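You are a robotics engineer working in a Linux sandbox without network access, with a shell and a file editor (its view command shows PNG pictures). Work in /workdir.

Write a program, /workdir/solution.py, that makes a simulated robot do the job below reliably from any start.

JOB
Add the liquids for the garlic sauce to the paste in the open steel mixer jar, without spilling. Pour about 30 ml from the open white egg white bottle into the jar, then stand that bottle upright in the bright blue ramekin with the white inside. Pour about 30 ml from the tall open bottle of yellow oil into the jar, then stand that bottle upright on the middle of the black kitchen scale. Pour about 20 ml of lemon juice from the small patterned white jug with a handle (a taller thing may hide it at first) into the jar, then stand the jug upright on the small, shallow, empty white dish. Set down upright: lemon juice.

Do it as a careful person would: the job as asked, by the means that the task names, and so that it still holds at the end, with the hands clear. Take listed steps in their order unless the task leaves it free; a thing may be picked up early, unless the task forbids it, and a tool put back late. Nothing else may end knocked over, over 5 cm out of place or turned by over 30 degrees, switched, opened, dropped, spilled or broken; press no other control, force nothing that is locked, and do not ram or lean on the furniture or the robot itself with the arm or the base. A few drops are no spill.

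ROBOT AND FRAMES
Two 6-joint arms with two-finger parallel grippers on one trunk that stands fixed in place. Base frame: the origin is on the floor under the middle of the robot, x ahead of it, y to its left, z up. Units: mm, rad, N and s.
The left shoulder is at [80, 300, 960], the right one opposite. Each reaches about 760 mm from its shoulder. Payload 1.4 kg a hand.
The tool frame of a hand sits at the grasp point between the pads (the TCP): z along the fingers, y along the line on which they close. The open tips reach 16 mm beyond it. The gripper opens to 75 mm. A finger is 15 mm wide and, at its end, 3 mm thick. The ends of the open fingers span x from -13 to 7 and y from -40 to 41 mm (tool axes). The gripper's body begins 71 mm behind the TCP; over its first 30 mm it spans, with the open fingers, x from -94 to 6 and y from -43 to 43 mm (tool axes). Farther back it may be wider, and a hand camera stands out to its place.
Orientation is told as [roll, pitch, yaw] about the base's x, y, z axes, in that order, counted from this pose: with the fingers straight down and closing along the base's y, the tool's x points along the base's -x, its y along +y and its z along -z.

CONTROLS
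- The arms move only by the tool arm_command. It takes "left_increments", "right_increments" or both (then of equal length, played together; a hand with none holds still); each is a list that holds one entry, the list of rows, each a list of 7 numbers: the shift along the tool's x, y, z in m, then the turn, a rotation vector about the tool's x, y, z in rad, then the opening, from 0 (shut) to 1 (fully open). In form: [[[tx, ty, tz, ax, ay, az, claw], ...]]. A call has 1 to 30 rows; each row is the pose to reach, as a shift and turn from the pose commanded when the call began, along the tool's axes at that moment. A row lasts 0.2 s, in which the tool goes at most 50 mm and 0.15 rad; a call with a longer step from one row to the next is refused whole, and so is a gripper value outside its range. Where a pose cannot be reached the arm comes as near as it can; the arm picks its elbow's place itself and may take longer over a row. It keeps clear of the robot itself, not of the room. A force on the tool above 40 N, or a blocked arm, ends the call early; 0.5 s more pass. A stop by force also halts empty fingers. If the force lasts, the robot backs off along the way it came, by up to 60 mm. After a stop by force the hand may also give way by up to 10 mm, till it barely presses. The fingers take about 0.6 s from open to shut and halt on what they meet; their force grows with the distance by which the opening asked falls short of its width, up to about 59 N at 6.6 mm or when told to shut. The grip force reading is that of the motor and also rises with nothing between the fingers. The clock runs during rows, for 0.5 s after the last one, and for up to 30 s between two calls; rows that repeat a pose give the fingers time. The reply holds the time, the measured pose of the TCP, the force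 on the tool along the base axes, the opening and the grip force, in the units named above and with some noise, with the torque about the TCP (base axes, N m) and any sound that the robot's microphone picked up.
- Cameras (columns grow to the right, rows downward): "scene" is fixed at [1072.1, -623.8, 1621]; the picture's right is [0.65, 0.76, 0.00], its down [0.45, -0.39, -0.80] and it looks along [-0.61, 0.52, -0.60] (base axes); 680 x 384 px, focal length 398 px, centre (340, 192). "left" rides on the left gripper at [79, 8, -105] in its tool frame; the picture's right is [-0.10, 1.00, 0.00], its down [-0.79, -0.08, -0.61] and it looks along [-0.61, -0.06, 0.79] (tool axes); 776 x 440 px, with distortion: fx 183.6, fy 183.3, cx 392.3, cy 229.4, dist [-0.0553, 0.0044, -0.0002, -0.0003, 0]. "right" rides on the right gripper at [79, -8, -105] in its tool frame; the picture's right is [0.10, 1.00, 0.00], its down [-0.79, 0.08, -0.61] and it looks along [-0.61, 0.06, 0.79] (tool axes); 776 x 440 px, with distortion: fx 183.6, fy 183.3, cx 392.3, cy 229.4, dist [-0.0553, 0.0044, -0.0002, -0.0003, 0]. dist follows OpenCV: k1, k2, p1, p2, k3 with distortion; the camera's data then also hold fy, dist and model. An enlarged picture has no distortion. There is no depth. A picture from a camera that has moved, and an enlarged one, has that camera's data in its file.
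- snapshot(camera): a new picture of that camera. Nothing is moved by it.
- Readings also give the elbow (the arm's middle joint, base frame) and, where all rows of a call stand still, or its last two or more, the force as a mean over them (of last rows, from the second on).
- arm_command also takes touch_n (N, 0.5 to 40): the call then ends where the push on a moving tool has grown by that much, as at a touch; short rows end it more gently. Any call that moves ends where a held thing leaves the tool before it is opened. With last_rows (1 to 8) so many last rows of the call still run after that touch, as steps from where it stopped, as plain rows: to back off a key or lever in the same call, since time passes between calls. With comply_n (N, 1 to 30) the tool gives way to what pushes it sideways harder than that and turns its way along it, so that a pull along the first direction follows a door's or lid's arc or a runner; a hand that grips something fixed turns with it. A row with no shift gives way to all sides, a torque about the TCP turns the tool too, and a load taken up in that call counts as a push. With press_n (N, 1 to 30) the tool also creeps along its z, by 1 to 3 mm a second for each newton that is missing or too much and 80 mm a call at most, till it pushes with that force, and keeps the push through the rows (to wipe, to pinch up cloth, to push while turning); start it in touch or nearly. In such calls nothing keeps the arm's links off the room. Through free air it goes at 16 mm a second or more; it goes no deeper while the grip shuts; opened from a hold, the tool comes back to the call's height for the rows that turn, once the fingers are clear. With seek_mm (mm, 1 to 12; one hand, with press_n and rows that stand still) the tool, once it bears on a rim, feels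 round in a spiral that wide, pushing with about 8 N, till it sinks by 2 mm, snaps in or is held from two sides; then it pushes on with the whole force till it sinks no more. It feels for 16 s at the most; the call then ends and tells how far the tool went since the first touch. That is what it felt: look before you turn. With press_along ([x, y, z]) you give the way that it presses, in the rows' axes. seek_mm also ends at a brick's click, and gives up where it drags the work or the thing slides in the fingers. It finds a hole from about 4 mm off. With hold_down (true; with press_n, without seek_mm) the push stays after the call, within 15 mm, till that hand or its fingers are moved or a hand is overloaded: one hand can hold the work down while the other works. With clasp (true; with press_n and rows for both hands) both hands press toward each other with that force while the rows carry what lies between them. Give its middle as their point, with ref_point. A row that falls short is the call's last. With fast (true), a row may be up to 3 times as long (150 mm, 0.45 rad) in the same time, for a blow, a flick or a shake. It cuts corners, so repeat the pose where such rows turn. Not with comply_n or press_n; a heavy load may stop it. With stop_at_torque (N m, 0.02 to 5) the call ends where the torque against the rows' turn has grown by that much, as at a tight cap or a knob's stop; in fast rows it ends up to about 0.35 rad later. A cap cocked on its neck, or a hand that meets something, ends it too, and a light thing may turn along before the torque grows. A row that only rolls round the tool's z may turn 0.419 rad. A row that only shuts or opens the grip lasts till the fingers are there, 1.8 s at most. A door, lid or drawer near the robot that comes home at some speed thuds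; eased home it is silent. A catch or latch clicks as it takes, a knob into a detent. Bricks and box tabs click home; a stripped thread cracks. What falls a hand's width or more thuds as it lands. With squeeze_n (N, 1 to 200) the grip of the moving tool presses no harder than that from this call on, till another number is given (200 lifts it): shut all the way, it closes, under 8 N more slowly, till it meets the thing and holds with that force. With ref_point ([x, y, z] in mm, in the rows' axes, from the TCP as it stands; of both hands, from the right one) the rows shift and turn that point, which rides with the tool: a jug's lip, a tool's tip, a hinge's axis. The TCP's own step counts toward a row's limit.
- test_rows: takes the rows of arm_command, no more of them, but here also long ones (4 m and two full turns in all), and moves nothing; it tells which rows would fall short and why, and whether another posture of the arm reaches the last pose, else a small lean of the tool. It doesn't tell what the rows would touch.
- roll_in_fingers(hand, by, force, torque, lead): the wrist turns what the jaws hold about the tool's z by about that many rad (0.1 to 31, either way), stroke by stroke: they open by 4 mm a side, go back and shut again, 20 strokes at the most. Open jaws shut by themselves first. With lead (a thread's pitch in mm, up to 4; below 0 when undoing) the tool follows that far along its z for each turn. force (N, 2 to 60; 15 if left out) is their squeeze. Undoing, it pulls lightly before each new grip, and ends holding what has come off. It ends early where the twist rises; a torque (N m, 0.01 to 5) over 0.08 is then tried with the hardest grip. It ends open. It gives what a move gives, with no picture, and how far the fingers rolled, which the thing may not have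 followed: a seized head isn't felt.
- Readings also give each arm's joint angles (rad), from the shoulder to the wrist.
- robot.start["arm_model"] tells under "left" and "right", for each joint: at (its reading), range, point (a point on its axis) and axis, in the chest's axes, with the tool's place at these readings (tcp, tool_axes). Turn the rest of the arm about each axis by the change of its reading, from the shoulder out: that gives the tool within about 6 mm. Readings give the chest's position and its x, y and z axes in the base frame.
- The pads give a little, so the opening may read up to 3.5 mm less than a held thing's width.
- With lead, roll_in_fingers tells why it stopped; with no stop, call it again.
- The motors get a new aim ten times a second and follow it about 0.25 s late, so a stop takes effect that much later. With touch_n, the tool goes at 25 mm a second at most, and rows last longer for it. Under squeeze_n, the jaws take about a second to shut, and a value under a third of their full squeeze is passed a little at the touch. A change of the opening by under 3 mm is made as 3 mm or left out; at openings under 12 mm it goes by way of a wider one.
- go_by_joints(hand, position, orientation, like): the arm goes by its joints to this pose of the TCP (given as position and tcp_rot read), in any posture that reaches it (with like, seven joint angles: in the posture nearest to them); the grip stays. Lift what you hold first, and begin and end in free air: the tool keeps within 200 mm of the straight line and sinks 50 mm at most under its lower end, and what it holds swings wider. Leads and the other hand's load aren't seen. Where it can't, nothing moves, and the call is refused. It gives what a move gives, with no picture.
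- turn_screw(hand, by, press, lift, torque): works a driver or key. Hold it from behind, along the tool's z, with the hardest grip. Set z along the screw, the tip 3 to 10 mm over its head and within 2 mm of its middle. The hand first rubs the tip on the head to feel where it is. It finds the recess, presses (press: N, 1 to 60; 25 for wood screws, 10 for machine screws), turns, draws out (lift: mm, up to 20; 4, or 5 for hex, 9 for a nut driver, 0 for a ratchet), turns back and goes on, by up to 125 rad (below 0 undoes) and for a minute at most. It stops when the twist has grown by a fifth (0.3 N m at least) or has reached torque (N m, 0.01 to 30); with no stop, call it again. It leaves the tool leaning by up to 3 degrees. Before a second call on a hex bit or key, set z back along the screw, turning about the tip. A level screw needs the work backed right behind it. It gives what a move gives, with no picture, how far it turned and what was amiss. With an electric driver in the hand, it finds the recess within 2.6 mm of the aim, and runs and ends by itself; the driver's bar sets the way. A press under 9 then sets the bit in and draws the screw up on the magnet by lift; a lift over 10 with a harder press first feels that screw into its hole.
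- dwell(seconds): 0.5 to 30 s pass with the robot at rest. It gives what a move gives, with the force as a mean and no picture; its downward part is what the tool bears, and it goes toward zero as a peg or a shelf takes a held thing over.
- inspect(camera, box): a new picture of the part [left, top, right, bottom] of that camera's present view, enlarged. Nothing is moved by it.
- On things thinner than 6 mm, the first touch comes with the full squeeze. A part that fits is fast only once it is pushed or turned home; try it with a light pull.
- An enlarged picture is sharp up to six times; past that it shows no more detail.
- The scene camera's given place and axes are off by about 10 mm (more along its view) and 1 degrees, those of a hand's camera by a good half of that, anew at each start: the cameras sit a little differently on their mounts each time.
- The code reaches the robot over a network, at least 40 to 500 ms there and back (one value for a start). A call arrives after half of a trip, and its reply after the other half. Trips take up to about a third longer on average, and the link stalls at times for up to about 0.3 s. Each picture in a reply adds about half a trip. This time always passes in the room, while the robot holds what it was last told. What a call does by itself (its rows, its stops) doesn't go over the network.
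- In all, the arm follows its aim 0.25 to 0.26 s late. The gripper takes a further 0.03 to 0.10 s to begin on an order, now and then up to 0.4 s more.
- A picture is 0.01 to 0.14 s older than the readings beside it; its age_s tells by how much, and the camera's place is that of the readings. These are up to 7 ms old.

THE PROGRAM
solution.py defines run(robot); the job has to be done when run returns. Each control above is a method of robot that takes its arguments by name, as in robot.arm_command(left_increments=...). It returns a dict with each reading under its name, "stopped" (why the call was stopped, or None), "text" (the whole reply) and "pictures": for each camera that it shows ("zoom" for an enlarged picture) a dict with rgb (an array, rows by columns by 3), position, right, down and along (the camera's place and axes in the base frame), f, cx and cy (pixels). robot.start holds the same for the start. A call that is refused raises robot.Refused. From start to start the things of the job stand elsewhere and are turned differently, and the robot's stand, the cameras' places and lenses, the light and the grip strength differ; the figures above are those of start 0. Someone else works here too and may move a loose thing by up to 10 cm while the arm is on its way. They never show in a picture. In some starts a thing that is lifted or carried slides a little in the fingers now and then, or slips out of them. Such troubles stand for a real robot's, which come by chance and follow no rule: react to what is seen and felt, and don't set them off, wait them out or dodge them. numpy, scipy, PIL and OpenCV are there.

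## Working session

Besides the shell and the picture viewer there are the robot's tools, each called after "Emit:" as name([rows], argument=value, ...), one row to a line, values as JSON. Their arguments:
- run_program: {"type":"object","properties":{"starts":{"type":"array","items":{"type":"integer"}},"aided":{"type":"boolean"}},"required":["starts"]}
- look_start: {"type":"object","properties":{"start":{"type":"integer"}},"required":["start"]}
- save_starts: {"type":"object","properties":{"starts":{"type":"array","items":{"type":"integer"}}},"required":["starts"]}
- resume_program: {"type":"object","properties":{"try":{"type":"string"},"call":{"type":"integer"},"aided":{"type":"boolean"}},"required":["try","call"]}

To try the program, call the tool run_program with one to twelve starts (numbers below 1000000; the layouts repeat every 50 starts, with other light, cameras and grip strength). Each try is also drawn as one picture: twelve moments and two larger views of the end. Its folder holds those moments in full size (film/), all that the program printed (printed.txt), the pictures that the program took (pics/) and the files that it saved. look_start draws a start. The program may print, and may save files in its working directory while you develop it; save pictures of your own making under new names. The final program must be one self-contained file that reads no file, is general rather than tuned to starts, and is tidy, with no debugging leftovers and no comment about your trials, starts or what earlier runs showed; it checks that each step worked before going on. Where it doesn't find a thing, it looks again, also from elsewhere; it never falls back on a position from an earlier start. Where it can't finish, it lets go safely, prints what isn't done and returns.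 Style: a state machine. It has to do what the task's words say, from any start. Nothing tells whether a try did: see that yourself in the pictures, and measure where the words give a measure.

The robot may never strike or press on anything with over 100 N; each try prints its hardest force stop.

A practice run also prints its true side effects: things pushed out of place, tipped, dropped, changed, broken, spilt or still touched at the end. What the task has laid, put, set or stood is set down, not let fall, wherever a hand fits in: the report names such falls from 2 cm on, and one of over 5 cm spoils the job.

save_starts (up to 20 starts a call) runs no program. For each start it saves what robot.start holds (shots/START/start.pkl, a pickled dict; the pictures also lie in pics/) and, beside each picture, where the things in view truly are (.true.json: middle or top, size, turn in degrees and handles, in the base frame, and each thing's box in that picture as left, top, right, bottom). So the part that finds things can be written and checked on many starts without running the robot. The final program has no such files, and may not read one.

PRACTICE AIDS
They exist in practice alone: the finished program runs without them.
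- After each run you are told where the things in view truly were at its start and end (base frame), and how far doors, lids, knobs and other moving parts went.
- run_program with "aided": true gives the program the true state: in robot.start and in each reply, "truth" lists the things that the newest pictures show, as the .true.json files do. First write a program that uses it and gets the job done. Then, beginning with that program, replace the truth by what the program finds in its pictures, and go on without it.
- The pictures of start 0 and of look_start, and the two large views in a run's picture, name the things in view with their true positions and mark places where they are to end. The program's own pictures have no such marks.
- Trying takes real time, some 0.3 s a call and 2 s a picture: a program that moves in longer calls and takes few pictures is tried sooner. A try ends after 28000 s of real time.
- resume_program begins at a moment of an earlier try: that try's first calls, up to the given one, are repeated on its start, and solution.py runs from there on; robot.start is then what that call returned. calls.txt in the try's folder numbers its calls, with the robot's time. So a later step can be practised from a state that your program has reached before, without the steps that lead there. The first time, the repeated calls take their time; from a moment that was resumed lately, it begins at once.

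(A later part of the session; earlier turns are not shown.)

```bash
cd /workdir; python3 -c "
import pickle,numpy as np
from PIL import Image
for k in range(0,30,6):
  ims=[pickle.load(open(f'shots/{s}/start.pkl','rb'))['pictures']['scene']['rgb'] for s in range(k,k+6)]
  m=np.vstack([np.hstack(ims[i:i+2]) for i in (0,2,4)])
  Image.fromarray(m).save(f'pics/m{k}.png')
for s in range(30):
  S=pickle.load(open(f'shots/{s}/start.pkl','rb'))
  p=S['pictures']['scene']
  print(s,p['position'],p['along'],p['right'],p['f'],S['left_position'],S['right_position'],S['chest position'], S['pictures']['left']['f'])
"
```

```text
0 [1072.1 -623.8 1621. ] [-0.6066  0.523  -0.5988] [0.653  0.7573 0.    ] 398.3 [305.2, 300.1, 884.8] [399.1, -303.1, 885.4] [0.1, 0.1, 959.9] 183.6
1 [ 775.4 -670.7 1683.2] [-0.4371  0.5914 -0.6777] [0.8042 0.5943 0.    ] 374.5 [308.0, 297.9, 1032.9] [236.1, -462.5, 1034.2] [0.1, 0.1, 960.0] 183.6
2 [ 834.8 -573.1 1760.6] [-0.4289  0.4976 -0.754 ] [0.7575 0.6529 0.    ] 381.4 [306.0, 299.6, 884.7] [307.4, -299.6, 884.3] [0.1, 0.3, 960.0] 183.6
3 [  56.7 -701.6 2173.1] [ 0.2587  0.502  -0.8253] [ 0.8889 -0.458   0.    ] 527.5 [293.5, 376.7, 884.4] [306.7, -300.0, 884.2] [-0.0, 0.0, 960.2] 183.6
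4 [ 661.9 -519.5 1897.6] [-0.2443  0.4163 -0.8758] [0.8625 0.5061 0.    ] 401.2 [295.1, 379.4, 885.4] [303.5, -300.5, 884.6] [-0.0, 0.2, 960.2] 183.6
5 [ 796.7 -626.9 1730.9] [-0.4161  0.5449 -0.728 ] [0.7948 0.6069 0.    ] 367.9 [304.4, 298.0, 885.5] [305.5, -300.3, 884.1] [0.0, 0.1, 960.3] 183.6
6 [ 406.6  615.6 1789.6] [-0.0065 -0.6382 -0.7698] [-0.9999  0.0102  0.    ] 378.9 [306.0, 302.8, 885.2] [306.0, -299.1, 884.3] [-0.1, 0.1, 959.9] 183.6
7 [1035.3 -194.5 1791.5] [-0.6509  0.119  -0.7498] [0.1798 0.9837 0.    ] 456.1 [299.7, 245.7, 885.0] [306.9, -302.1, 884.3] [0.0, 0.0, 960.0] 183.6
8 [ 645.9 -669.8 1771.9] [-0.2475  0.5825 -0.7742] [0.9204 0.391  0.    ] 376.7 [305.9, 302.5, 885.4] [306.6, -299.9, 884.7] [0.2, -0.0, 960.1] 183.6
9 [ 502.6 -685.2 1787.6] [-0.1177  0.6175 -0.7777] [0.9823 0.1873 0.    ] 363.5 [302.9, 298.0, 887.4] [306.6, -299.8, 884.3] [0.0, 0.1, 960.0] 183.6
10 [ 921.3 -637.1 1713.6] [-0.4212  0.5669 -0.708 ] [0.8027 0.5964 0.    ] 369.5 [396.5, 301.9, 885.2] [397.4, -299.9, 884.0] [0.2, 0.1, 960.0] 183.6
11 [ 104.7  534.3 1746.7] [ 0.4285 -0.5634 -0.7063] [-0.796  -0.6053  0.    ] 380.6 [397.6, 301.7, 885.7] [399.2, -297.1, 884.4] [-0.0, -0.0, 959.9] 183.6
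12 [1050.9 -204.4 1865.9] [-0.5449  0.1446 -0.826 ] [0.2565 0.9665 0.    ] 456.1 [396.5, 303.0, 886.4] [398.4, -302.2, 885.1] [0.0, 0.0, 959.9] 183.6
13 [ 491.7  772.1 1650.3] [ 0.0104 -0.7767 -0.6298] [-0.9999 -0.0133  0.    ] 377.6 [397.7, 299.8, 885.6] [398.2, -297.2, 884.4] [0.0, 0.1, 959.9] 183.6
14 [ 336.9 -613.6 1861.5] [ 0.0646  0.5497 -0.8328] [ 0.9932 -0.1167  0.    ] 411.8 [306.5, 300.5, 885.4] [306.1, -300.2, 884.5] [0.1, -0.0, 959.9] 183.6
15 [ 864.9 -422.8 1845.8] [-0.4507  0.3507 -0.8209] [0.6141 0.7892 0.    ] 412.2 [306.5, 302.8, 887.1] [310.3, -303.3, 886.5] [0.0, -0.2, 960.1] 183.6
16 [ 188.9 -536.  1851. ] [ 0.3819  0.491  -0.783 ] [ 0.7893 -0.614   0.    ] 420.9 [397.3, 297.3, 887.2] [397.2, -297.4, 884.3] [-0.1, 0.0, 960.0] 183.6
17 [  34.8  582.  1746.7] [ 0.4149 -0.5791 -0.7018] [-0.8129 -0.5824  0.    ] 400.0 [306.6, 302.2, 885.3] [306.1, -300.3, 884.7] [0.0, 0.0, 960.0] 183.6
18 [ 782.  -545.7 1810.2] [-0.3896  0.4736 -0.7899] [0.7722 0.6353 0.    ] 359.8 [307.4, 300.0, 885.1] [306.5, -299.7, 884.1] [-0.1, 0.1, 959.9] 183.6
19 [ 178.2 1279.2 2255.9] [ 0.1276 -0.7097 -0.6928] [-0.9842 -0.177   0.    ] 527.5 [306.1, 300.1, 885.5] [307.6, -299.8, 884.7] [0.1, 0.0, 960.1] 183.6
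20 [ 192.5 -597.1 1794.8] [ 0.3951  0.547  -0.738 ] [ 0.8107 -0.5855  0.    ] 408.1 [396.7, 301.6, 886.0] [398.3, -302.8, 885.0] [0.0, 0.1, 960.0] 183.6
21 [ 750.1 -510.9 1897.2] [-0.3556  0.3877 -0.8504] [0.7369 0.676  0.    ] 365.8 [307.4, 297.7, 885.8] [307.9, -302.0, 884.5] [-0.0, -0.1, 960.0] 183.6
22 [ 780.  679. 1596.] [-0.3632 -0.7333 -0.5747] [-0.8961  0.4438  0.    ] 443.1 [306.8, 300.2, 885.4] [306.8, -299.6, 884.3] [0.0, -0.1, 959.9] 183.6
23 [ 926.9 -526.6 1741.5] [-0.51    0.4655 -0.7233] [0.6741 0.7386 0.    ] 393.4 [305.6, 300.2, 885.1] [305.6, -299.9, 884.5] [-0.0, 0.2, 960.0] 183.6
24 [  -4.3 -565.2 1808. ] [ 0.5056  0.4795 -0.7173] [ 0.6881 -0.7256  0.    ] 460.4 [306.5, 300.2, 884.9] [300.5, -245.6, 884.6] [0.1, 0.1, 959.9] 183.6
25 [ 530.8  644.9 1760.7] [-0.0246 -0.6813 -0.7316] [-0.9994  0.036   0.    ] 406.7 [306.3, 300.0, 884.7] [397.5, -299.6, 884.3] [0.1, 0.2, 960.0] 183.6
26 [ 873.9 -547.5 1721.9] [-0.4997  0.4975 -0.7091] [0.7056 0.7086 0.    ] 386.2 [275.6, 458.8, 892.6] [303.4, -302.8, 884.3] [-0.0, -0.1, 959.9] 183.6
27 [ 506.4 -623.  1850.3] [-0.0125  0.5453 -0.8382] [0.9997 0.023  0.    ] 402.2 [398.5, 301.1, 885.4] [397.4, -302.6, 884.7] [0.0, 0.0, 960.1] 183.6
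28 [1033.3 -215.  1898.9] [-0.5073  0.194  -0.8397] [0.3572 0.934  0.    ] 479.6 [398.2, 301.0, 888.8] [397.8, -297.9, 884.5] [0.1, 0.2, 960.0] 183.6
29 [ 188.8  495.  1821.5] [ 0.197  -0.5551 -0.8081] [-0.9424 -0.3345  0.    ] 371.6 [306.1, 300.0, 884.9] [306.0, -300.1, 884.2] [0.1, -0.1, 960.0] 183.6
```

View /workdir/pics/m0.png

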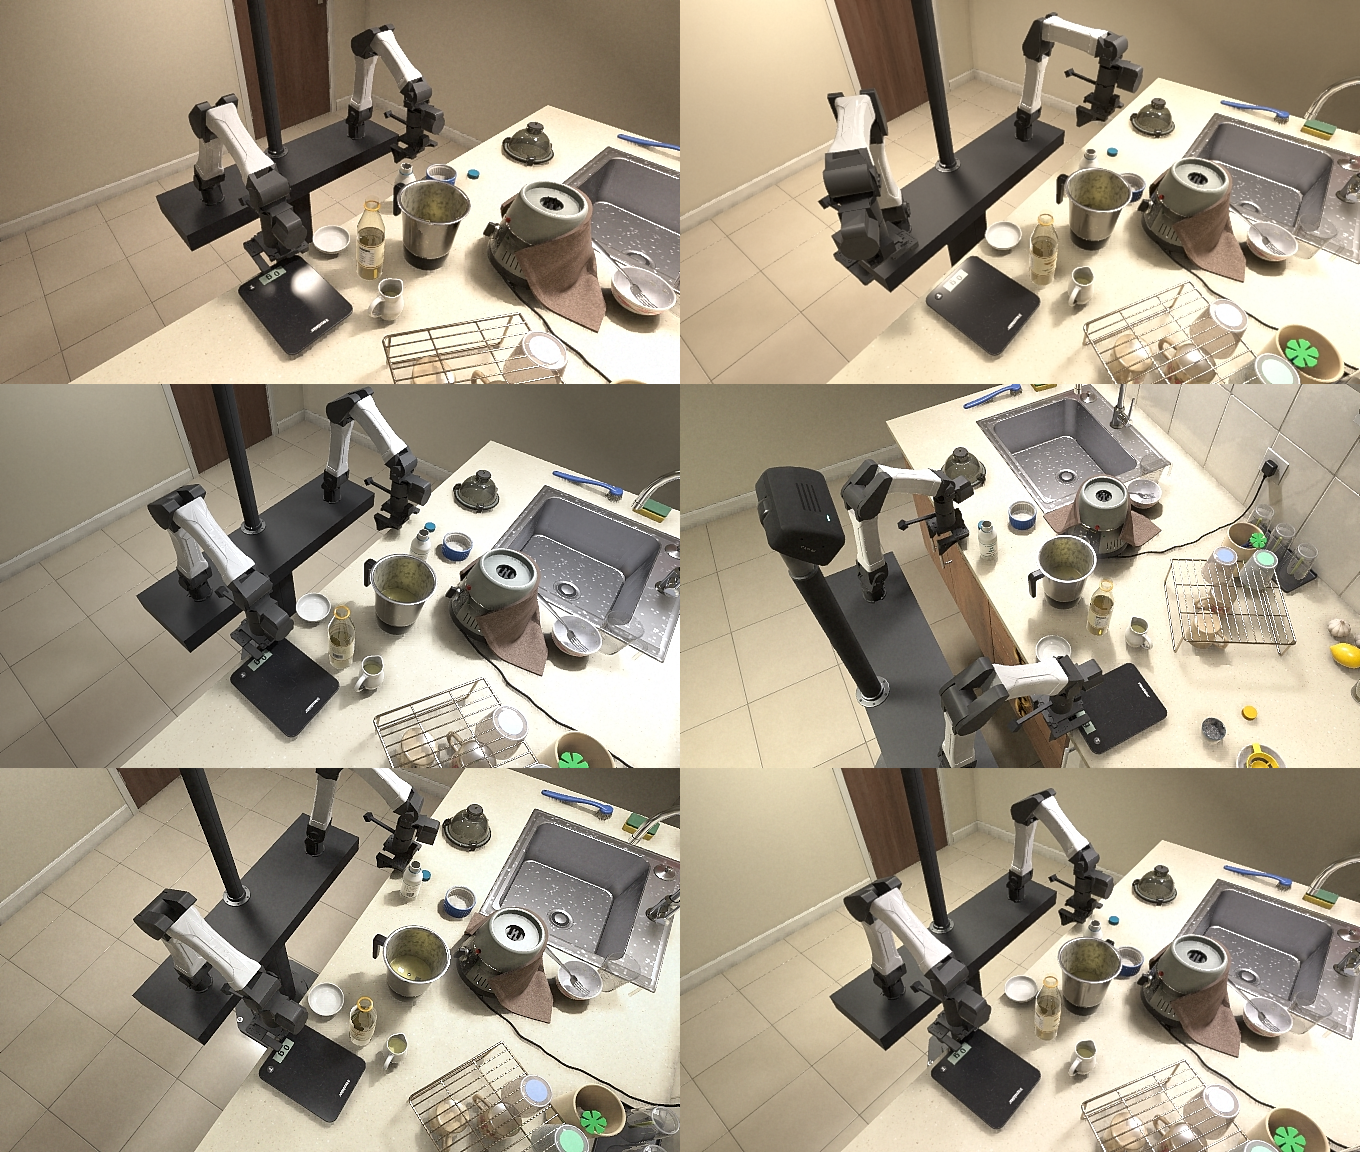

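View /workdir/pics/m6.png

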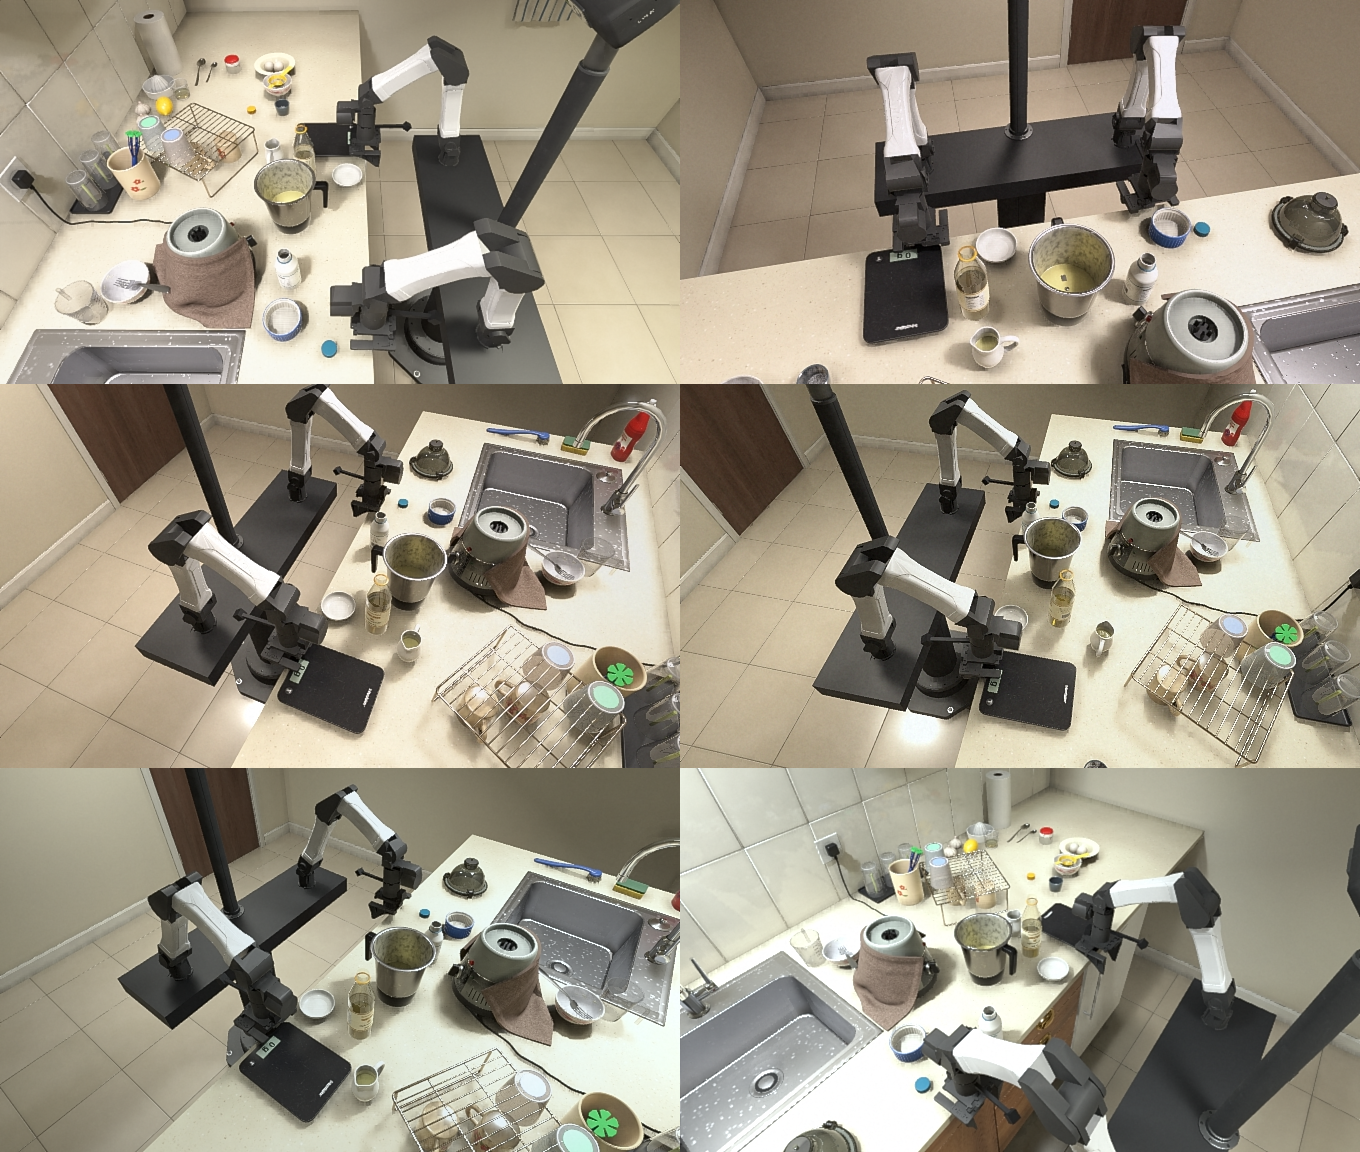

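View /workdir/pics/m18.png

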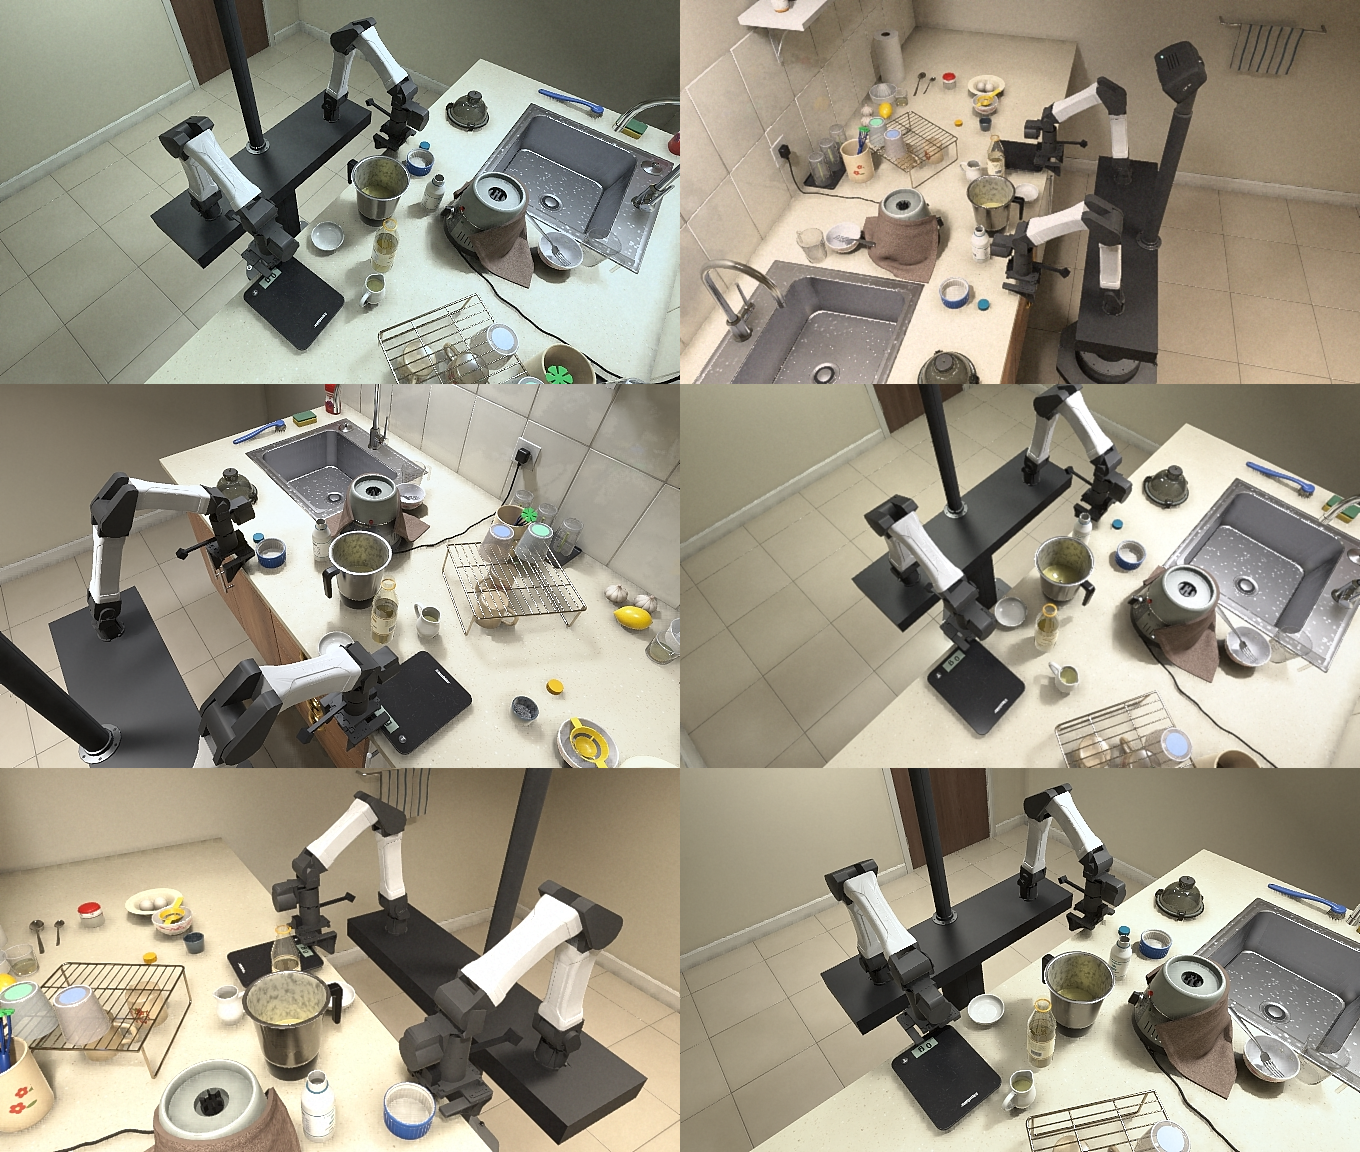

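```bash
cd /workdir; cat > solution.py <<'EOF'
import numpy as np, json
def run(robot):
    T = robot.start.get('truth')
    print(json.dumps(T)[:6000])
    things = T['things'] if isinstance(T, dict) and 'things' in T else T
    print(type(T))
    for b in ([385,155,425,215],[345,190,395,290],[360,272,410,326],[385,170,480,275],[235,250,355,360],[420,155,485,195],[305,220,360,260]):
        r = robot.inspect(camera='scene', box=b)
        p = r['pictures']['zoom']
        print(r['t'] if 't' in r else None, {k:(v if k!='rgb' else v.shape) for k,v in p.items()})
    print(r['text'])
    print(r.keys())
    print([m for m in dir(robot) if not m.startswith('_')])
EOF
```

```text
(no output)
```

Emit:
run_program(starts=[0], aided=true)

```text
start 0: the program ran to its end; ended at 1 s after 7 calls; force stops 0; side effects: none; picture: runs/003_start0/film.png
truly, at the start (base frame, mm): egg white bottle middle [506.0, 76.0, 969.0], turned -94.0 degrees; steel mixer jar middle [654.0, -20.0, 986.0], turned -180.0 degrees; ramekin middle [509.0, 238.0, 923.0], turned 171.0 degrees; oil bottle middle [620.0, -162.0, 1009.0], turned 151.0 degrees; kitchen scale pan top [598.0, -350.0, 918.0], turned -90.0 degrees; lemon juice jug middle [730.0, -225.0, 940.0], turned -90.0 degrees; dip dish middle [494.0, -175.0, 913.0], turned -171.0 degrees; kitchen scale tare button middle [494.0, -405.0, 919.0], slid to -0.0 (shut 0.0, open 2.0); kitchen scale middle [580.0, -350.0, 909.0], turned -90.0 degrees; egg white bottle cap middle [550.0, 350.0, 908.0], turned -90.0 degrees; lid clip middle [510.0, 591.0, 918.0], turned to 0.0 degrees (shut 0.0, open 95.0); top drawer middle [689.0, -58.0, 779.0], slid to 0.0 (shut 0.0, open 475.0); lid clip middle [636.0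, 534.0, 918.0], turned to 0.0 degrees (shut 0.0, open 95.0); salt pot middle [750.0, -515.0, 920.0], turned -90.0 degrees; domed lid middle [590.0, 600.0, 950.0], turned -90.0 degrees; small feed cap middle [590.0, 600.0, 1004.0], turned -90.0 degrees
truly, at the end (base frame, mm): egg white bottle middle [506.0, 76.0, 969.0], turned -94.0 degrees; steel mixer jar middle [654.0, -20.0, 986.0], turned -180.0 degrees; ramekin middle [509.0, 238.0, 923.0], turned 171.0 degrees; oil bottle middle [620.0, -162.0, 1009.0], turned 151.0 degrees; kitchen scale pan top [598.0, -350.0, 918.0], turned -90.0 degrees; lemon juice jug middle [730.0, -225.0, 940.0], turned -90.0 degrees; dip dish middle [494.0, -175.0, 913.0], turned -171.0 degrees; kitchen scale tare button middle [494.0, -405.0, 919.0], slid to -0.0 (shut 0.0, open 2.0); kitchen scale middle [580.0, -350.0, 909.0], turned -90.0 degrees; egg white bottle cap middle [550.0, 350.0, 908.0], turned -90.0 degrees; lid clip middle [510.0, 591.0, 918.0], turned to 0.0 degrees (shut 0.0, open 95.0); top drawer middle [689.0, -58.0, 779.0], slid to 0.0 (shut 0.0, open 475.0); lid clip middle [636.0, 534.0, 918.0], turned to 0.0 degrees (shut 0.0, open 95.0); salt pot middle [750.0, -515.0, 920.0], turned -90.0 degrees; domed lid middle [590.0, 600.0, 950.0], turned -90.0 degrees; small feed cap middle [590.0, 600.0, 1004.0], turned -90.0 degrees
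truly, parts that move: kitchen scale tare button slides from 0 (shut) to 2 (open) mm: -0 at the start, -0 to -0 on the way, -0 at the end; lid clip turns from 0 (shut) to 95 (open) degrees: 0 at the start, 0 to 0 on the way, 0 at the end; top drawer slides from 0 (shut) to 475 (open) mm: 0 at the start, 0 to 0 on the way, 0 at the end; lid clip turns from 0 (shut) to 95 (open) degrees: 0 at the start, 0 to 0 on the way, 0 at the end
0.57, 0.0], "pivot": [632.0, 539.0, 925.0], "now": 0.0, "shut_open": [0.0, 95.0]}, {"name": "salt pot", "centre": [750.0, -515.0, 920.0], "size": [56.0, 55.0, 40.0], "yaw": -90.0, "tilt": 0, "foot_top_z": [900.0, 940.0]}, {"name": "domed lid", "centre": [590.0, 600.0, 950.0], "size": [160.0, 160.0, 98.0], "yaw": -90.0, "tilt": 0, "foot_top_z": [901.0, 999.0]}, {"name": "small feed cap", "centre": [590.0, 600.0, 1004.0], "size": [52.0, 52.0, 27.0], "yaw": -90.0, "tilt": 0, "foot_top_z": [991.0, 1018.0]}]
<class 'list'>
None {'position': array([1072.1, -623.8, 1621. ]), 'right': array([0.653 , 0.7573, 0.    ]), 'down': array([ 0.4535, -0.391 , -0.8009]), 'along': array([-0.6066,  0.523 , -0.5988]), 'f': 2548.8, 'cx': -76.0, 'cy': 236.8, 'age_s': 0.11, 'rgb': (384, 680, 3)}
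None {'position': array([1072.1, -623.8, 1621. ]), 'right': array([0.653 , 0.7573, 0.    ]), 'down': array([ 0.4535, -0.391 , -0.8009]), 'along': array([-0.6066,  0.523 , -0.5988]), 'f': 1529.3, 'cx': 224.8, 'cy': 7.7, 'age_s': 0.13, 'rgb': (384, 680, 3)}
None {'position': array([1072.1, -623.8, 1621. ]), 'right': array([0.653 , 0.7573, 0.    ]), 'down': array([ 0.4535, -0.391 , -0.8009]), 'along': array([-0.6066,  0.523 , -0.5988]), 'f': 2832.0, 'cx': 20.0, 'cy': -568.9, 'age_s': 0.136, 'rgb': (384, 680, 3)}
None {'position': array([1072.1, -623.8, 1621. ]), 'right': array([0.653 , 0.7573, 0.    ]), 'down': array([ 0.4535, -0.391 , -0.8009]), 'along': array([-0.6066,  0.523 , -0.5988]), 'f': 1456.5, 'cx': 1.7, 'cy': 80.5, 'age_s': 0.109, 'rgb': (384, 680, 3)}
None {'position': array([1072.1, -623.8, 1621. ]), 'right': array([0.653 , 0.7573, 0.    ]), 'down': array([ 0.4535, -0.391 , -0.8009]), 'along': array([-0.6066,  0.523 , -0.5988]), 'f': 1390.3, 'cx': 497.1, 'cy': -202.5, 'age_s': 0.138, 'rgb': (384, 680, 3)}
None {'position': array([1072.1, -623.8, 1621. ]), 'right': array([0.653 , 0.7573, 0.    ]), 'down': array([ 0.4535, -0.391 , -0.8009]), 'along': array([-0.6066,  0.523 , -0.5988]), 'f': 3823.3, 'cx': -740.0, 'cy': 355.2, 'age_s': 0.134, 'rgb': (384, 680, 3)}
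None {'position': array([1072.1, -623.8, 1621. ]), 'right': array([0.653 , 0.7573, 0.    ]), 'down': array([ 0.4535, -0.391 , -0.8009]), 'along': array([-0.6066,  0.523 , -0.5988]), 'f': 3823.3, 'cx': 412.0, 'cy': -268.8, 'age_s': 0.14, 'rgb': (384, 680, 3)}
9.60 times; it has an f, cx and cy of its own
dict_keys(['stopped', 'text', '9.60 times; it has an f, cx and cy of its own', 'truth', 'pictures'])
['Refused', 'start']
```

```bash
cd /workdir; ls -R runs/003_start0 | head -40; cat runs/003_start0/calls.txt; head -c 1500 runs/003_start0/printed.txt; python3 -c "
from PIL import Image
import numpy as np,glob
f=sorted(glob.glob('runs/003_start0/pics/*zoom*.png'))
ims=[np.array(Image.open(x).convert('RGB')) for x in f]
ims.append(np.zeros_like(ims[0]))
Image.fromarray(np.vstack([np.hstack(ims[i:i+2]) for i in range(0,8,2)])).save('pics/a.png')
"
```

```text
runs/003_start0:
calls.txt
film
film.png
pics
printed.txt
solution.py

runs/003_start0/film:
00_0s.png
01_0s.png
02_0s.png
03_0s.png
04_0s.png
05_0s.png
06_1s.png
07_1s.png
08_1s.png
09_1s.png
10_1s.png
11_1s.png

runs/003_start0/pics:
000_left.json
000_left.png
000_right.json
000_right.png
000_scene.json
000_scene.png
001_zoom.json
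001_zoom.png
002_zoom.json
002_zoom.png
003_zoom.json
003_zoom.png
004_zoom.json
004_zoom.png
005_zoom.json
005_zoom.png
006_zoom.json
1 0.1 s inspect
2 0.2 s inspect
3 0.3 s inspect
4 0.5 s inspect
5 0.6 s inspect
6 0.7 s inspect
7 0.9 s inspect
[{"name": "egg white bottle", "centre": [506.0, 76.0, 969.0], "size": [56.0, 56.0, 138.0], "yaw": -94.0, "tilt": 0, "foot_top_z": [900.0, 1038.0]}, {"name": "steel mixer jar", "centre": [654.0, -20.0, 986.0], "size": [192.0, 160.0, 171.0], "yaw": -180.0, "tilt": 0, "foot_top_z": [900.0, 1071.0], "handles": [[568.0, -20.0, 1003.0]]}, {"name": "ramekin", "centre": [509.0, 238.0, 923.0], "size": [90.0, 88.0, 46.0], "yaw": 171.0, "tilt": 0, "foot_top_z": [900.0, 946.0]}, {"name": "oil bottle", "centre": [620.0, -162.0, 1009.0], "size": [62.0, 62.0, 218.0], "yaw": 151.0, "tilt": 0, "foot_top_z": [900.0, 1118.0]}, {"name": "kitchen scale pan", "top": [598.0, -350.0, 918.0], "size": [146.0, 140.0], "yaw": -90.0}, {"name": "lemon juice jug", "centre": [730.0, -225.0, 940.0], "size": [92.0, 60.0, 80.0], "yaw": -90.0, "tilt": 0, "foot_top_z": [900.0, 980.0], "handles": [[730.0, -267.0, 951.0]]}, {"name": "dip dish", "centre": [494.0, -175.0, 913.0], "size": [95.0, 93.0, 26.0], "yaw": -171.0, "tilt": 0, "foot_top_z": [900.0, 926.0]}, {"name": "kitchen scale tare button", "centre": [494.0, -405.0, 919.0], "handles": [[494.0, -405.0, 921.0]], "moves": "slides", "axis": [0.0, 0.0, -1.0], "now": -0.0, "shut_open": [0.0, 2.0]}, {"name": "kitchen scale", "centre": [580.0, -350.0, 909.0], "size": [170.0, 220.0, 18.0], "yaw": -90.0, "tilt": 0, "foot_top_z": [900.0, 918.0]}, {"name": "egg white bottle cap", "centre": [550.0, 350.0, 908.0], "size": [36.0, 36.0, 16.0], "yaw": -90.0, "tilt": 0, "fo
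```

View /workdir/pics/a.png

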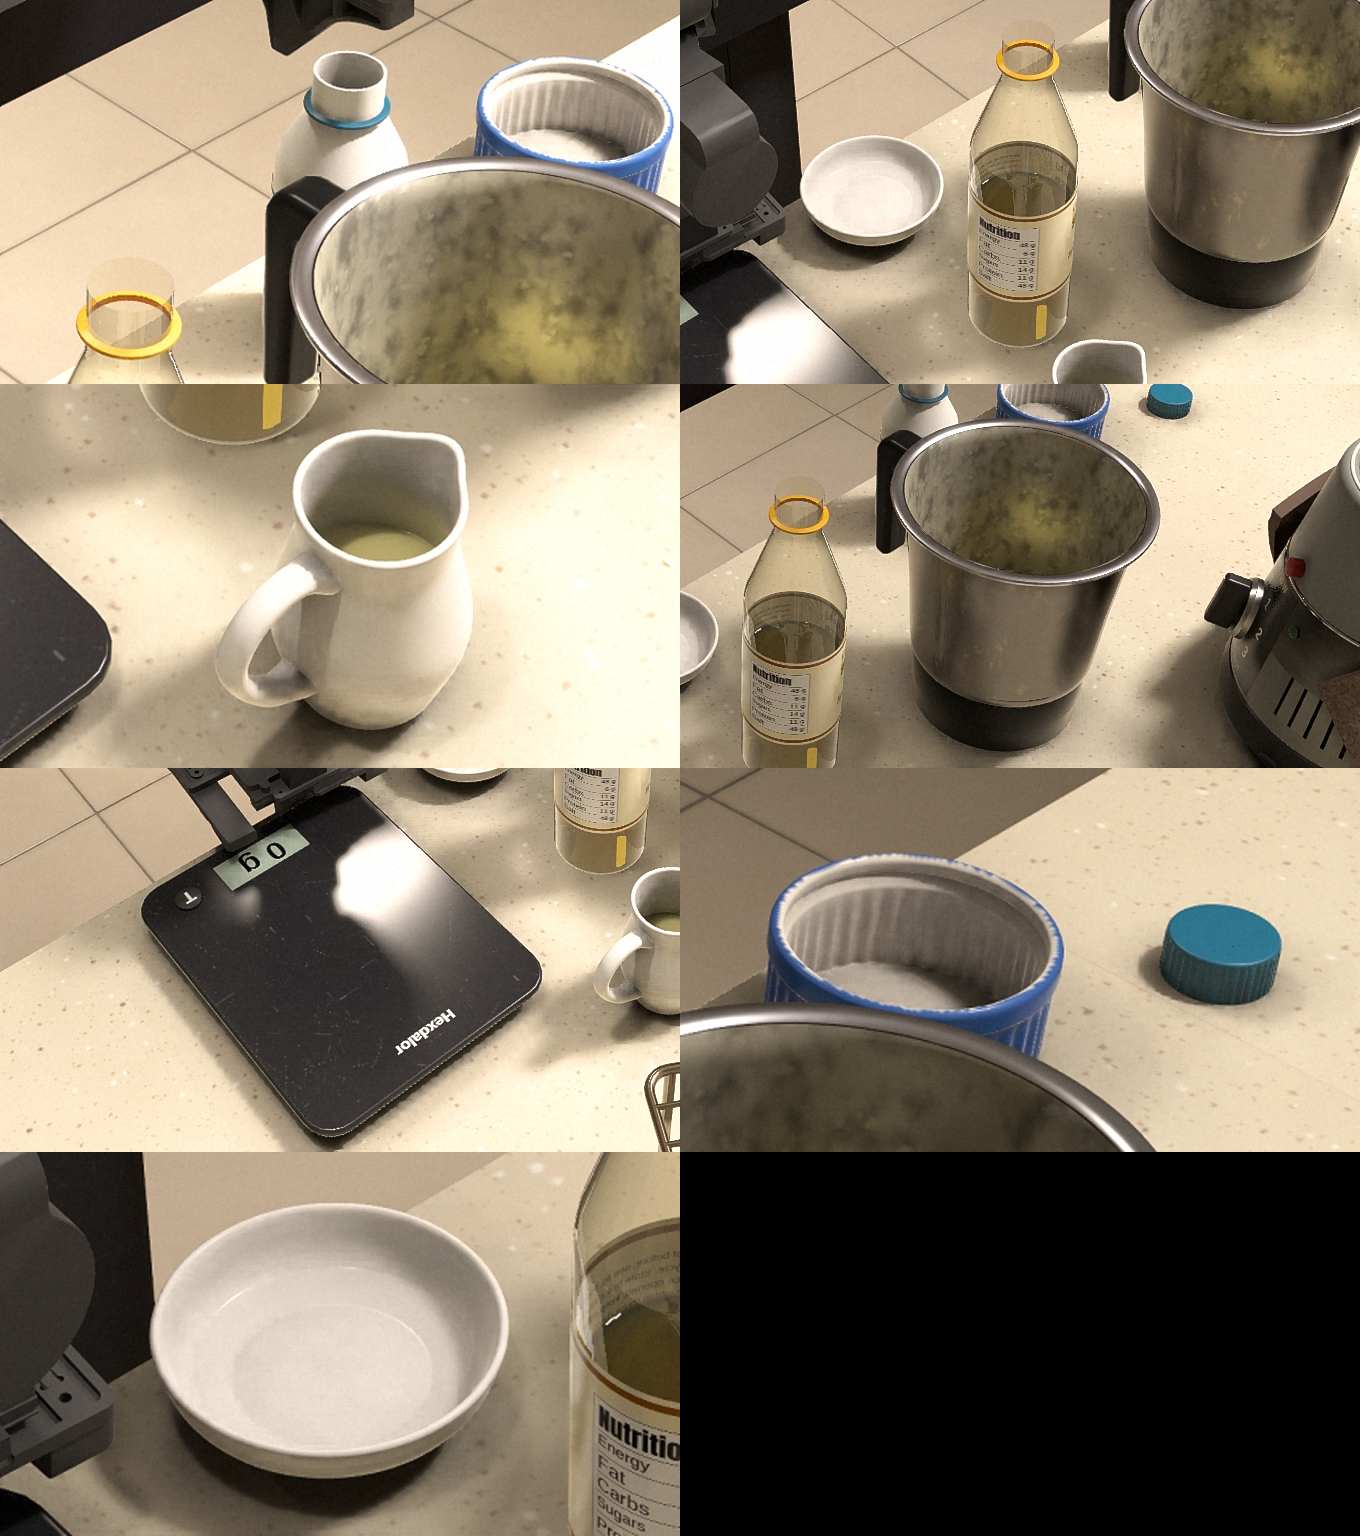

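```bash
mkdir -p /workdir/dev; cd /workdir; cat > dev/kin.py <<'EOF'
import math
import numpy as np
from scipy.spatial.transform import Rotation as Rot

R_DOWN = np.diag([-1.0, 1.0, -1.0])
UP = np.array([0.0, 0.0, 1.0])
SIDE = {'left': 1.0, 'right': -1.0}
UPPER, FORE, FORE_BEND, WRIST, HAND, HAND_X = 264.0, 252.2, 0.2402, 74.0, 166.4, 44.0
LIMITS = np.array([[-2.583, 3.019], [-1.536, 2.059], [0.035, 3.054], [-1.536, 1.536], [0.035, 3.107], [-2.059, 2.059]])

def rot(axis, angle):
    angle = np.asarray(angle, float)
    a = np.asarray(axis, float)
    K = np.array([[0, -a[2], a[1]], [a[2], 0, -a[0]], [-a[1], a[0], 0]])
    s, c = np.sin(angle)[..., None, None], np.cos(angle)[..., None, None]
    return np.eye(3) + s * K + (1 - c) * (K @ K)

def pose(R=None, p=(0, 0, 0)):
    R = np.eye(3) if R is None else np.asarray(R)
    p = np.asarray(p, float)
    T = np.zeros(np.broadcast_shapes(R.shape[:-2], p.shape[:-1]) + (4, 4))
    T[..., :3, :3] = R; T[..., :3, 3] = p; T[..., 3, 3] = 1
    return T

def inv(T):
    Rt = np.swapaxes(T[..., :3, :3], -1, -2)
    return pose(Rt, -(Rt @ T[..., :3, 3:])[..., 0])

def apply(T, pts):
    return np.asarray(pts, float) @ np.swapaxes(T[..., :3, :3], -1, -2) + (T[..., None, :3, 3] if np.ndim(pts) > 1 else T[..., :3, 3])

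X, Y, Z = np.eye(3)

def fk(hand, q, links=False):
    q = np.asarray(q, float); s = SIDE[hand]
    yaw = rot(Z, -s * q[..., 0])
    base = np.array([60.0, 300.0 * s, 960.0])
    def ray(a): return (yaw @ np.stack([np.sin(a), 0 * a, np.cos(a)], -1)[..., None])[..., 0]
    sh = base + 20 * yaw[..., :, 0]
    el = sh + UPPER * ray(q[..., 1])
    wr = el + FORE * ray(q[..., 1] + q[..., 2] - FORE_BEND)
    tot = q[..., 1] + q[..., 2] + q[..., 3]
    ce = wr + WRIST * ray(tot)
    R5 = yaw @ rot(Y, tot)
    R = R5 @ rot(X, -s * (q[..., 4] - np.pi / 2)) @ rot(Z, -s * q[..., 5])
    T = pose(R, ce + HAND * R[..., :, 2] + HAND_X * R[..., :, 0])
    return (T, sh, el, wr, ce, R5) if links else T

def ik(hand, T):
    s = SIDE[hand]
    R = T[..., :3, :3]
    ce = T[..., :3, 3] - HAND * R[..., :, 2] - HAND_X * R[..., :, 0] - np.array([60.0, 300.0 * s, 960.0])
    az = np.arctan2(ce[..., 1], ce[..., 0])
    M = rot(Z, -az) @ R
    side = np.arcsin(np.clip(-M[..., 1, 2], -1, 1))
    tot = np.arctan2(M[..., 0, 2], M[..., 2, 2])
    tot = (tot + 0.8) % (2 * np.pi) - 0.8
    roll = np.arctan2(M[..., 1, 0], M[..., 1, 1])
    r = np.hypot(ce[..., 0], ce[..., 1]) - 20 - WRIST * np.sin(tot)
    h = ce[..., 2] - WRIST * np.cos(tot)
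    d = np.hypot(r, h)
    c = (d * d - UPPER ** 2 - FORE ** 2) / (2 * UPPER * FORE)
    bend = np.arccos(np.clip(c, -1, 1))
    q2 = np.arctan2(r, h) - np.arctan2(FORE * np.sin(bend), UPPER + FORE * np.cos(bend))
    q3 = bend + FORE_BEND
    q = np.stack([-s * az, q2, q3, tot - q2 - q3, np.pi / 2 - s * side, -s * roll], -1)
    margin = np.minimum(np.minimum(q - LIMITS[:, 0], LIMITS[:, 1] - q).min(-1), np.where(c < 1, bend - 0.25, -0.25 - (c - 1)))
    return q, margin

def to_rpy(R): return Rot.from_matrix(R @ R_DOWN).as_euler('xyz')
def from_rpy(a): return Rot.from_euler('xyz', a).as_matrix() @ R_DOWN
def heading(az, dip, roll=0.0):
    return rot(Z, az) @ rot(Y, np.pi / 2 + np.asarray(dip)) @ rot(Z, roll)
EOF
python3 -c "
import sys; sys.path.insert(0,'dev')
from kin import *
import pickle
for s in (0,1,3,26):
  S=pickle.load(open(f'shots/{s}/start.pkl','rb'))
  for h in ('left','right'):
    m=S['arm_model'][h]; q=np.delete(m['at'],2)
    T=fk(h,q); print(np.round(T[:3,3]-[0,0,960]-m['tcp'],2), np.abs(T[:3,:3].T-m['tool_axes']).max().round(4), np.abs(ik(h,T)[0]-q).max().round(5), np.round(T[:3,3]-S[h+'_position'],1), q)
"
```

```text
[-0.03  0.02 -0.03] 0.0001 0.0 [-0.   0.   0.2] [ 0.00524  0.13771  2.06455  0.94021  1.57848 -0.00297]
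[-0.04  0.05 -0.11] 0.0001 0.0 [-0.1  0.1 -0.1] [-0.00524  0.46548  1.62612  1.04109  1.57656 -0.00489]
[-0.06  0.02 -0.07] 0.0001 0.0 [-0.1  0.1 -0.3] [ 0.00332  0.08447  1.52524  1.52123  1.56277 -0.00401]
[-0.02  0.04 -0.12] 0.0001 0.0 [ 0.2  0.  -0.2] [-0.63129  0.02548  1.58493  1.53135  1.57865 -0.62675]
[-0.06 -0.04 -0.09] 0.0001 0.0 [-0.1 -0.   0. ] [-0.27     0.12723  2.07764  0.93113  1.56783 -0.2789 ]
[-0.02  0.02 -0.02] 0.0001 0.0 [-0.  0. -0.] [ 0.00559  0.13893  2.06542  0.93235  1.5776  -0.00524]
[-0.06 -0.02 -0.06] 0.0001 0.0 [ 0.  -0.1 -0.3] [-0.54472  0.16179  2.00242  0.95574  1.57865 -0.54123]
[-0.07  0.05 -0.09] 0.0002 0.0 [-0.2  0.1 -0.2] [-0.00367  0.14102  2.0663   0.94475  1.58005 -0.00716]
```

```bash
cd /workdir; cat > dev/rig.py <<'EOF'
from kin import *
import pickle, cv2
np.set_printoptions(precision=3, suppress=True, linewidth=160)

def between(A, B, n=20):
    u = np.linspace(0, 1, n)
    rv = Rot.from_matrix(A[:3, :3].T @ B[:3, :3]).as_rotvec()
    return pose(A[:3, :3] @ Rot.from_rotvec(u[:, None] * rv).as_matrix(), A[:3, 3] + u[:, None] * (B[:3, 3] - A[:3, 3]))

def resample(path, speed, turn):
    path = np.asarray(path)
    rel = inv(path[:-1]) @ path[1:]
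    rv = Rot.from_matrix(rel[:, :3, :3]).as_rotvec()
    dt = np.maximum(np.linalg.norm(rel[:, :3, 3], axis=1) / speed, np.linalg.norm(rv, axis=1) / turn) + 1e-9
    s = np.r_[0, np.cumsum(dt)]
    n = max(1, int(np.ceil(s[-1] / 0.2)))
    n += min(n, 3)
    w = np.minimum(1, np.minimum(np.arange(1, n + 1), np.arange(n, 0, -1)) / 4)
    at = np.cumsum(w) / w.sum() * s[-1]
    i = np.clip(np.searchsorted(s, at) - 1, 0, len(dt) - 1)
    u = ((at - s[i]) / dt[i])[:, None]
    return path[i] @ pose(Rot.from_rotvec(rv[i] * u).as_matrix(), rel[i, :3, 3] * u)

class Rig:
    def __init__(s, robot):
        s.robot = robot; s.last = dict(robot.start); s.log = []
        s.truth = robot.start.get('truth')
        s.cmd = {h: s.read(h) for h in SIDE}
        s.grip = {h: 1.0 if s.last[h + '_gripper_width'] > 70 else 0.0 for h in SIDE}
    def q(s, h): return np.delete(s.last[h + '_joint angles'], 2)
    def read(s, h): return pose(from_rpy(s.last[h + '_tcp_rot']), s.last[h + '_position'])
    def note(s, r, tag=''):
        s.last.update(r)
        if r.get('truth'): s.truth = r['truth']
        s.log.append(dict(tag=tag, cmd={h: s.cmd[h].copy() for h in SIDE}, r={k: (v if k != 'pictures' else {c: {a: b for a, b in p.items() if a != 'rgb'} for c, p in v.items()}) for k, v in r.items() if k != 'text'}))
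        return r
    def thing(s, name): return [t for t in s.truth if t['name'] == name][0]
    def rows(s, h, poses, grip=None, **kw):
        if grip is not None: s.grip[h] = grip
        for k in range(0, len(poses), 30):
            part = np.asarray(poses[k:k + 30]); rel = inv(s.cmd[h]) @ part
            rows = np.c_[rel[:, :3, 3] / 1000, Rot.from_matrix(rel[:, :3, :3]).as_rotvec(), np.full(len(rel), s.grip[h])]
            r = s.robot.arm_command(**{h + '_increments': [rows.tolist()]}, **kw)
            s.cmd[h] = part[-1].copy(); s.note(r, 'move')
            if r['stopped']:
                print('STOPPED', r['stopped']); s.cmd[h] = s.read(h); break
        return r
    def follow(s, h, path, speed=150, turn=0.55, **kw): return s.rows(h, resample(np.concatenate([s.cmd[h][None], path]), speed, turn), **kw)
    def line(s, h, T, **kw): return s.follow(h, between(s.cmd[h], T), **kw)
    def joints(s, h, T, **kw):
        qa, qb = ik(h, s.cmd[h])[0], ik(h, T)
        if qb[1] < 0: print('IK margin', qb)
        return s.follow(h, fk(h, np.linspace(qa, qb[0], 40)), **kw)
    def shift(s, h, d, **kw): return s.line(h, pose(None, d) @ s.cmd[h], **kw)
    def err(s, h):
        E = s.read(h)
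        return E[:3, 3] - s.cmd[h][:3, 3], np.degrees(Rot.from_matrix(E[:3, :3] @ s.cmd[h][:3, :3].T).as_rotvec()), np.degrees(s.q(h) - ik(h, s.cmd[h])[0])
    def snap(s, c): return s.note(s.robot.snapshot(camera=c), 'snap')['pictures'][c]
    def zoom(s, c, box): return s.note(s.robot.inspect(camera=c, box=[float(b) for b in box]), 'zoom')['pictures']['zoom']
    def zoom_at(s, c, pic, p, half):
        u, v = project(pic, np.array([p], float))[0]
        r = half * pic['f'] / np.linalg.norm(np.array(p) - pic['position'])
        H, W = pic['rgb'].shape[:2]
        return s.zoom(c, [max(0, u - r), max(0, v - r), min(W, u + r), min(H, v + r)])
    def save(s, name='log.pkl'): pickle.dump(s.log, open(name, 'wb'))

def project(pic, P):
    C = (np.asarray(P) - pic['position']) @ np.array([pic['right'], pic['down'], pic['along']]).T
    x, y = C[..., 0] / C[..., 2], C[..., 1] / C[..., 2]
    if pic.get('dist') is not None:
        k1, k2, p1, p2, k3 = pic['dist']; r2 = x * x + y * y; g = 1 + r2 * (k1 + r2 * (k2 + r2 * k3))
        x, y = x * g + 2 * p1 * x * y + p2 * (r2 + 2 * x * x), y * g + p1 * (r2 + 2 * y * y) + 2 * p2 * x * y
    return np.stack([pic['cx'] + pic['f'] * x, pic['cy'] + pic.get('fy', pic['f']) * y], -1)
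EOF
cat > solution.py <<'EOF'
import sys, os, time; sys.path.insert(0, '/workdir/dev')
from rig import *
def run(robot):
    print(os.getcwd())
    g = Rig(robot); sc = robot.start['pictures']['scene']
    t0=time.time()
    for h in SIDE:
        r = g.shift(h, [0, 0, 200]); print(h, g.err(h), time.time()-t0)
    print(r['text']); print(r.keys(), r['pictures'].keys())
    oil = np.array(g.thing('oil bottle')['centre']); egg = np.array(g.thing('egg white bottle')['centre'])
    g.joints('right', pose(heading(0.0, np.radians(20)), [450, -400, 1200])); print(g.err('right'), time.time()-t0)
    g.zoom_at('scene', sc, [400, -400, 1220], 150)
    g.joints('left', pose(heading(-1.2, np.radians(60)), [450, 50, 1200])); print(g.err('left'), time.time()-t0)
    g.snap('left'); g.snap('right'); g.snap('scene')
    g.joints('left', pose(heading(-0.5, np.radians(110)), [520, 150, 1200])); print(g.err('left'), time.time()-t0)
    g.snap('left')
    g.joints('right', pose(heading(0.3, np.radians(110)), [560, -250, 1200])); print(g.err('right'), time.time()-t0)
    g.snap('right'); g.snap('scene')
    g.save()
EOF
```

```text
(no output)
```

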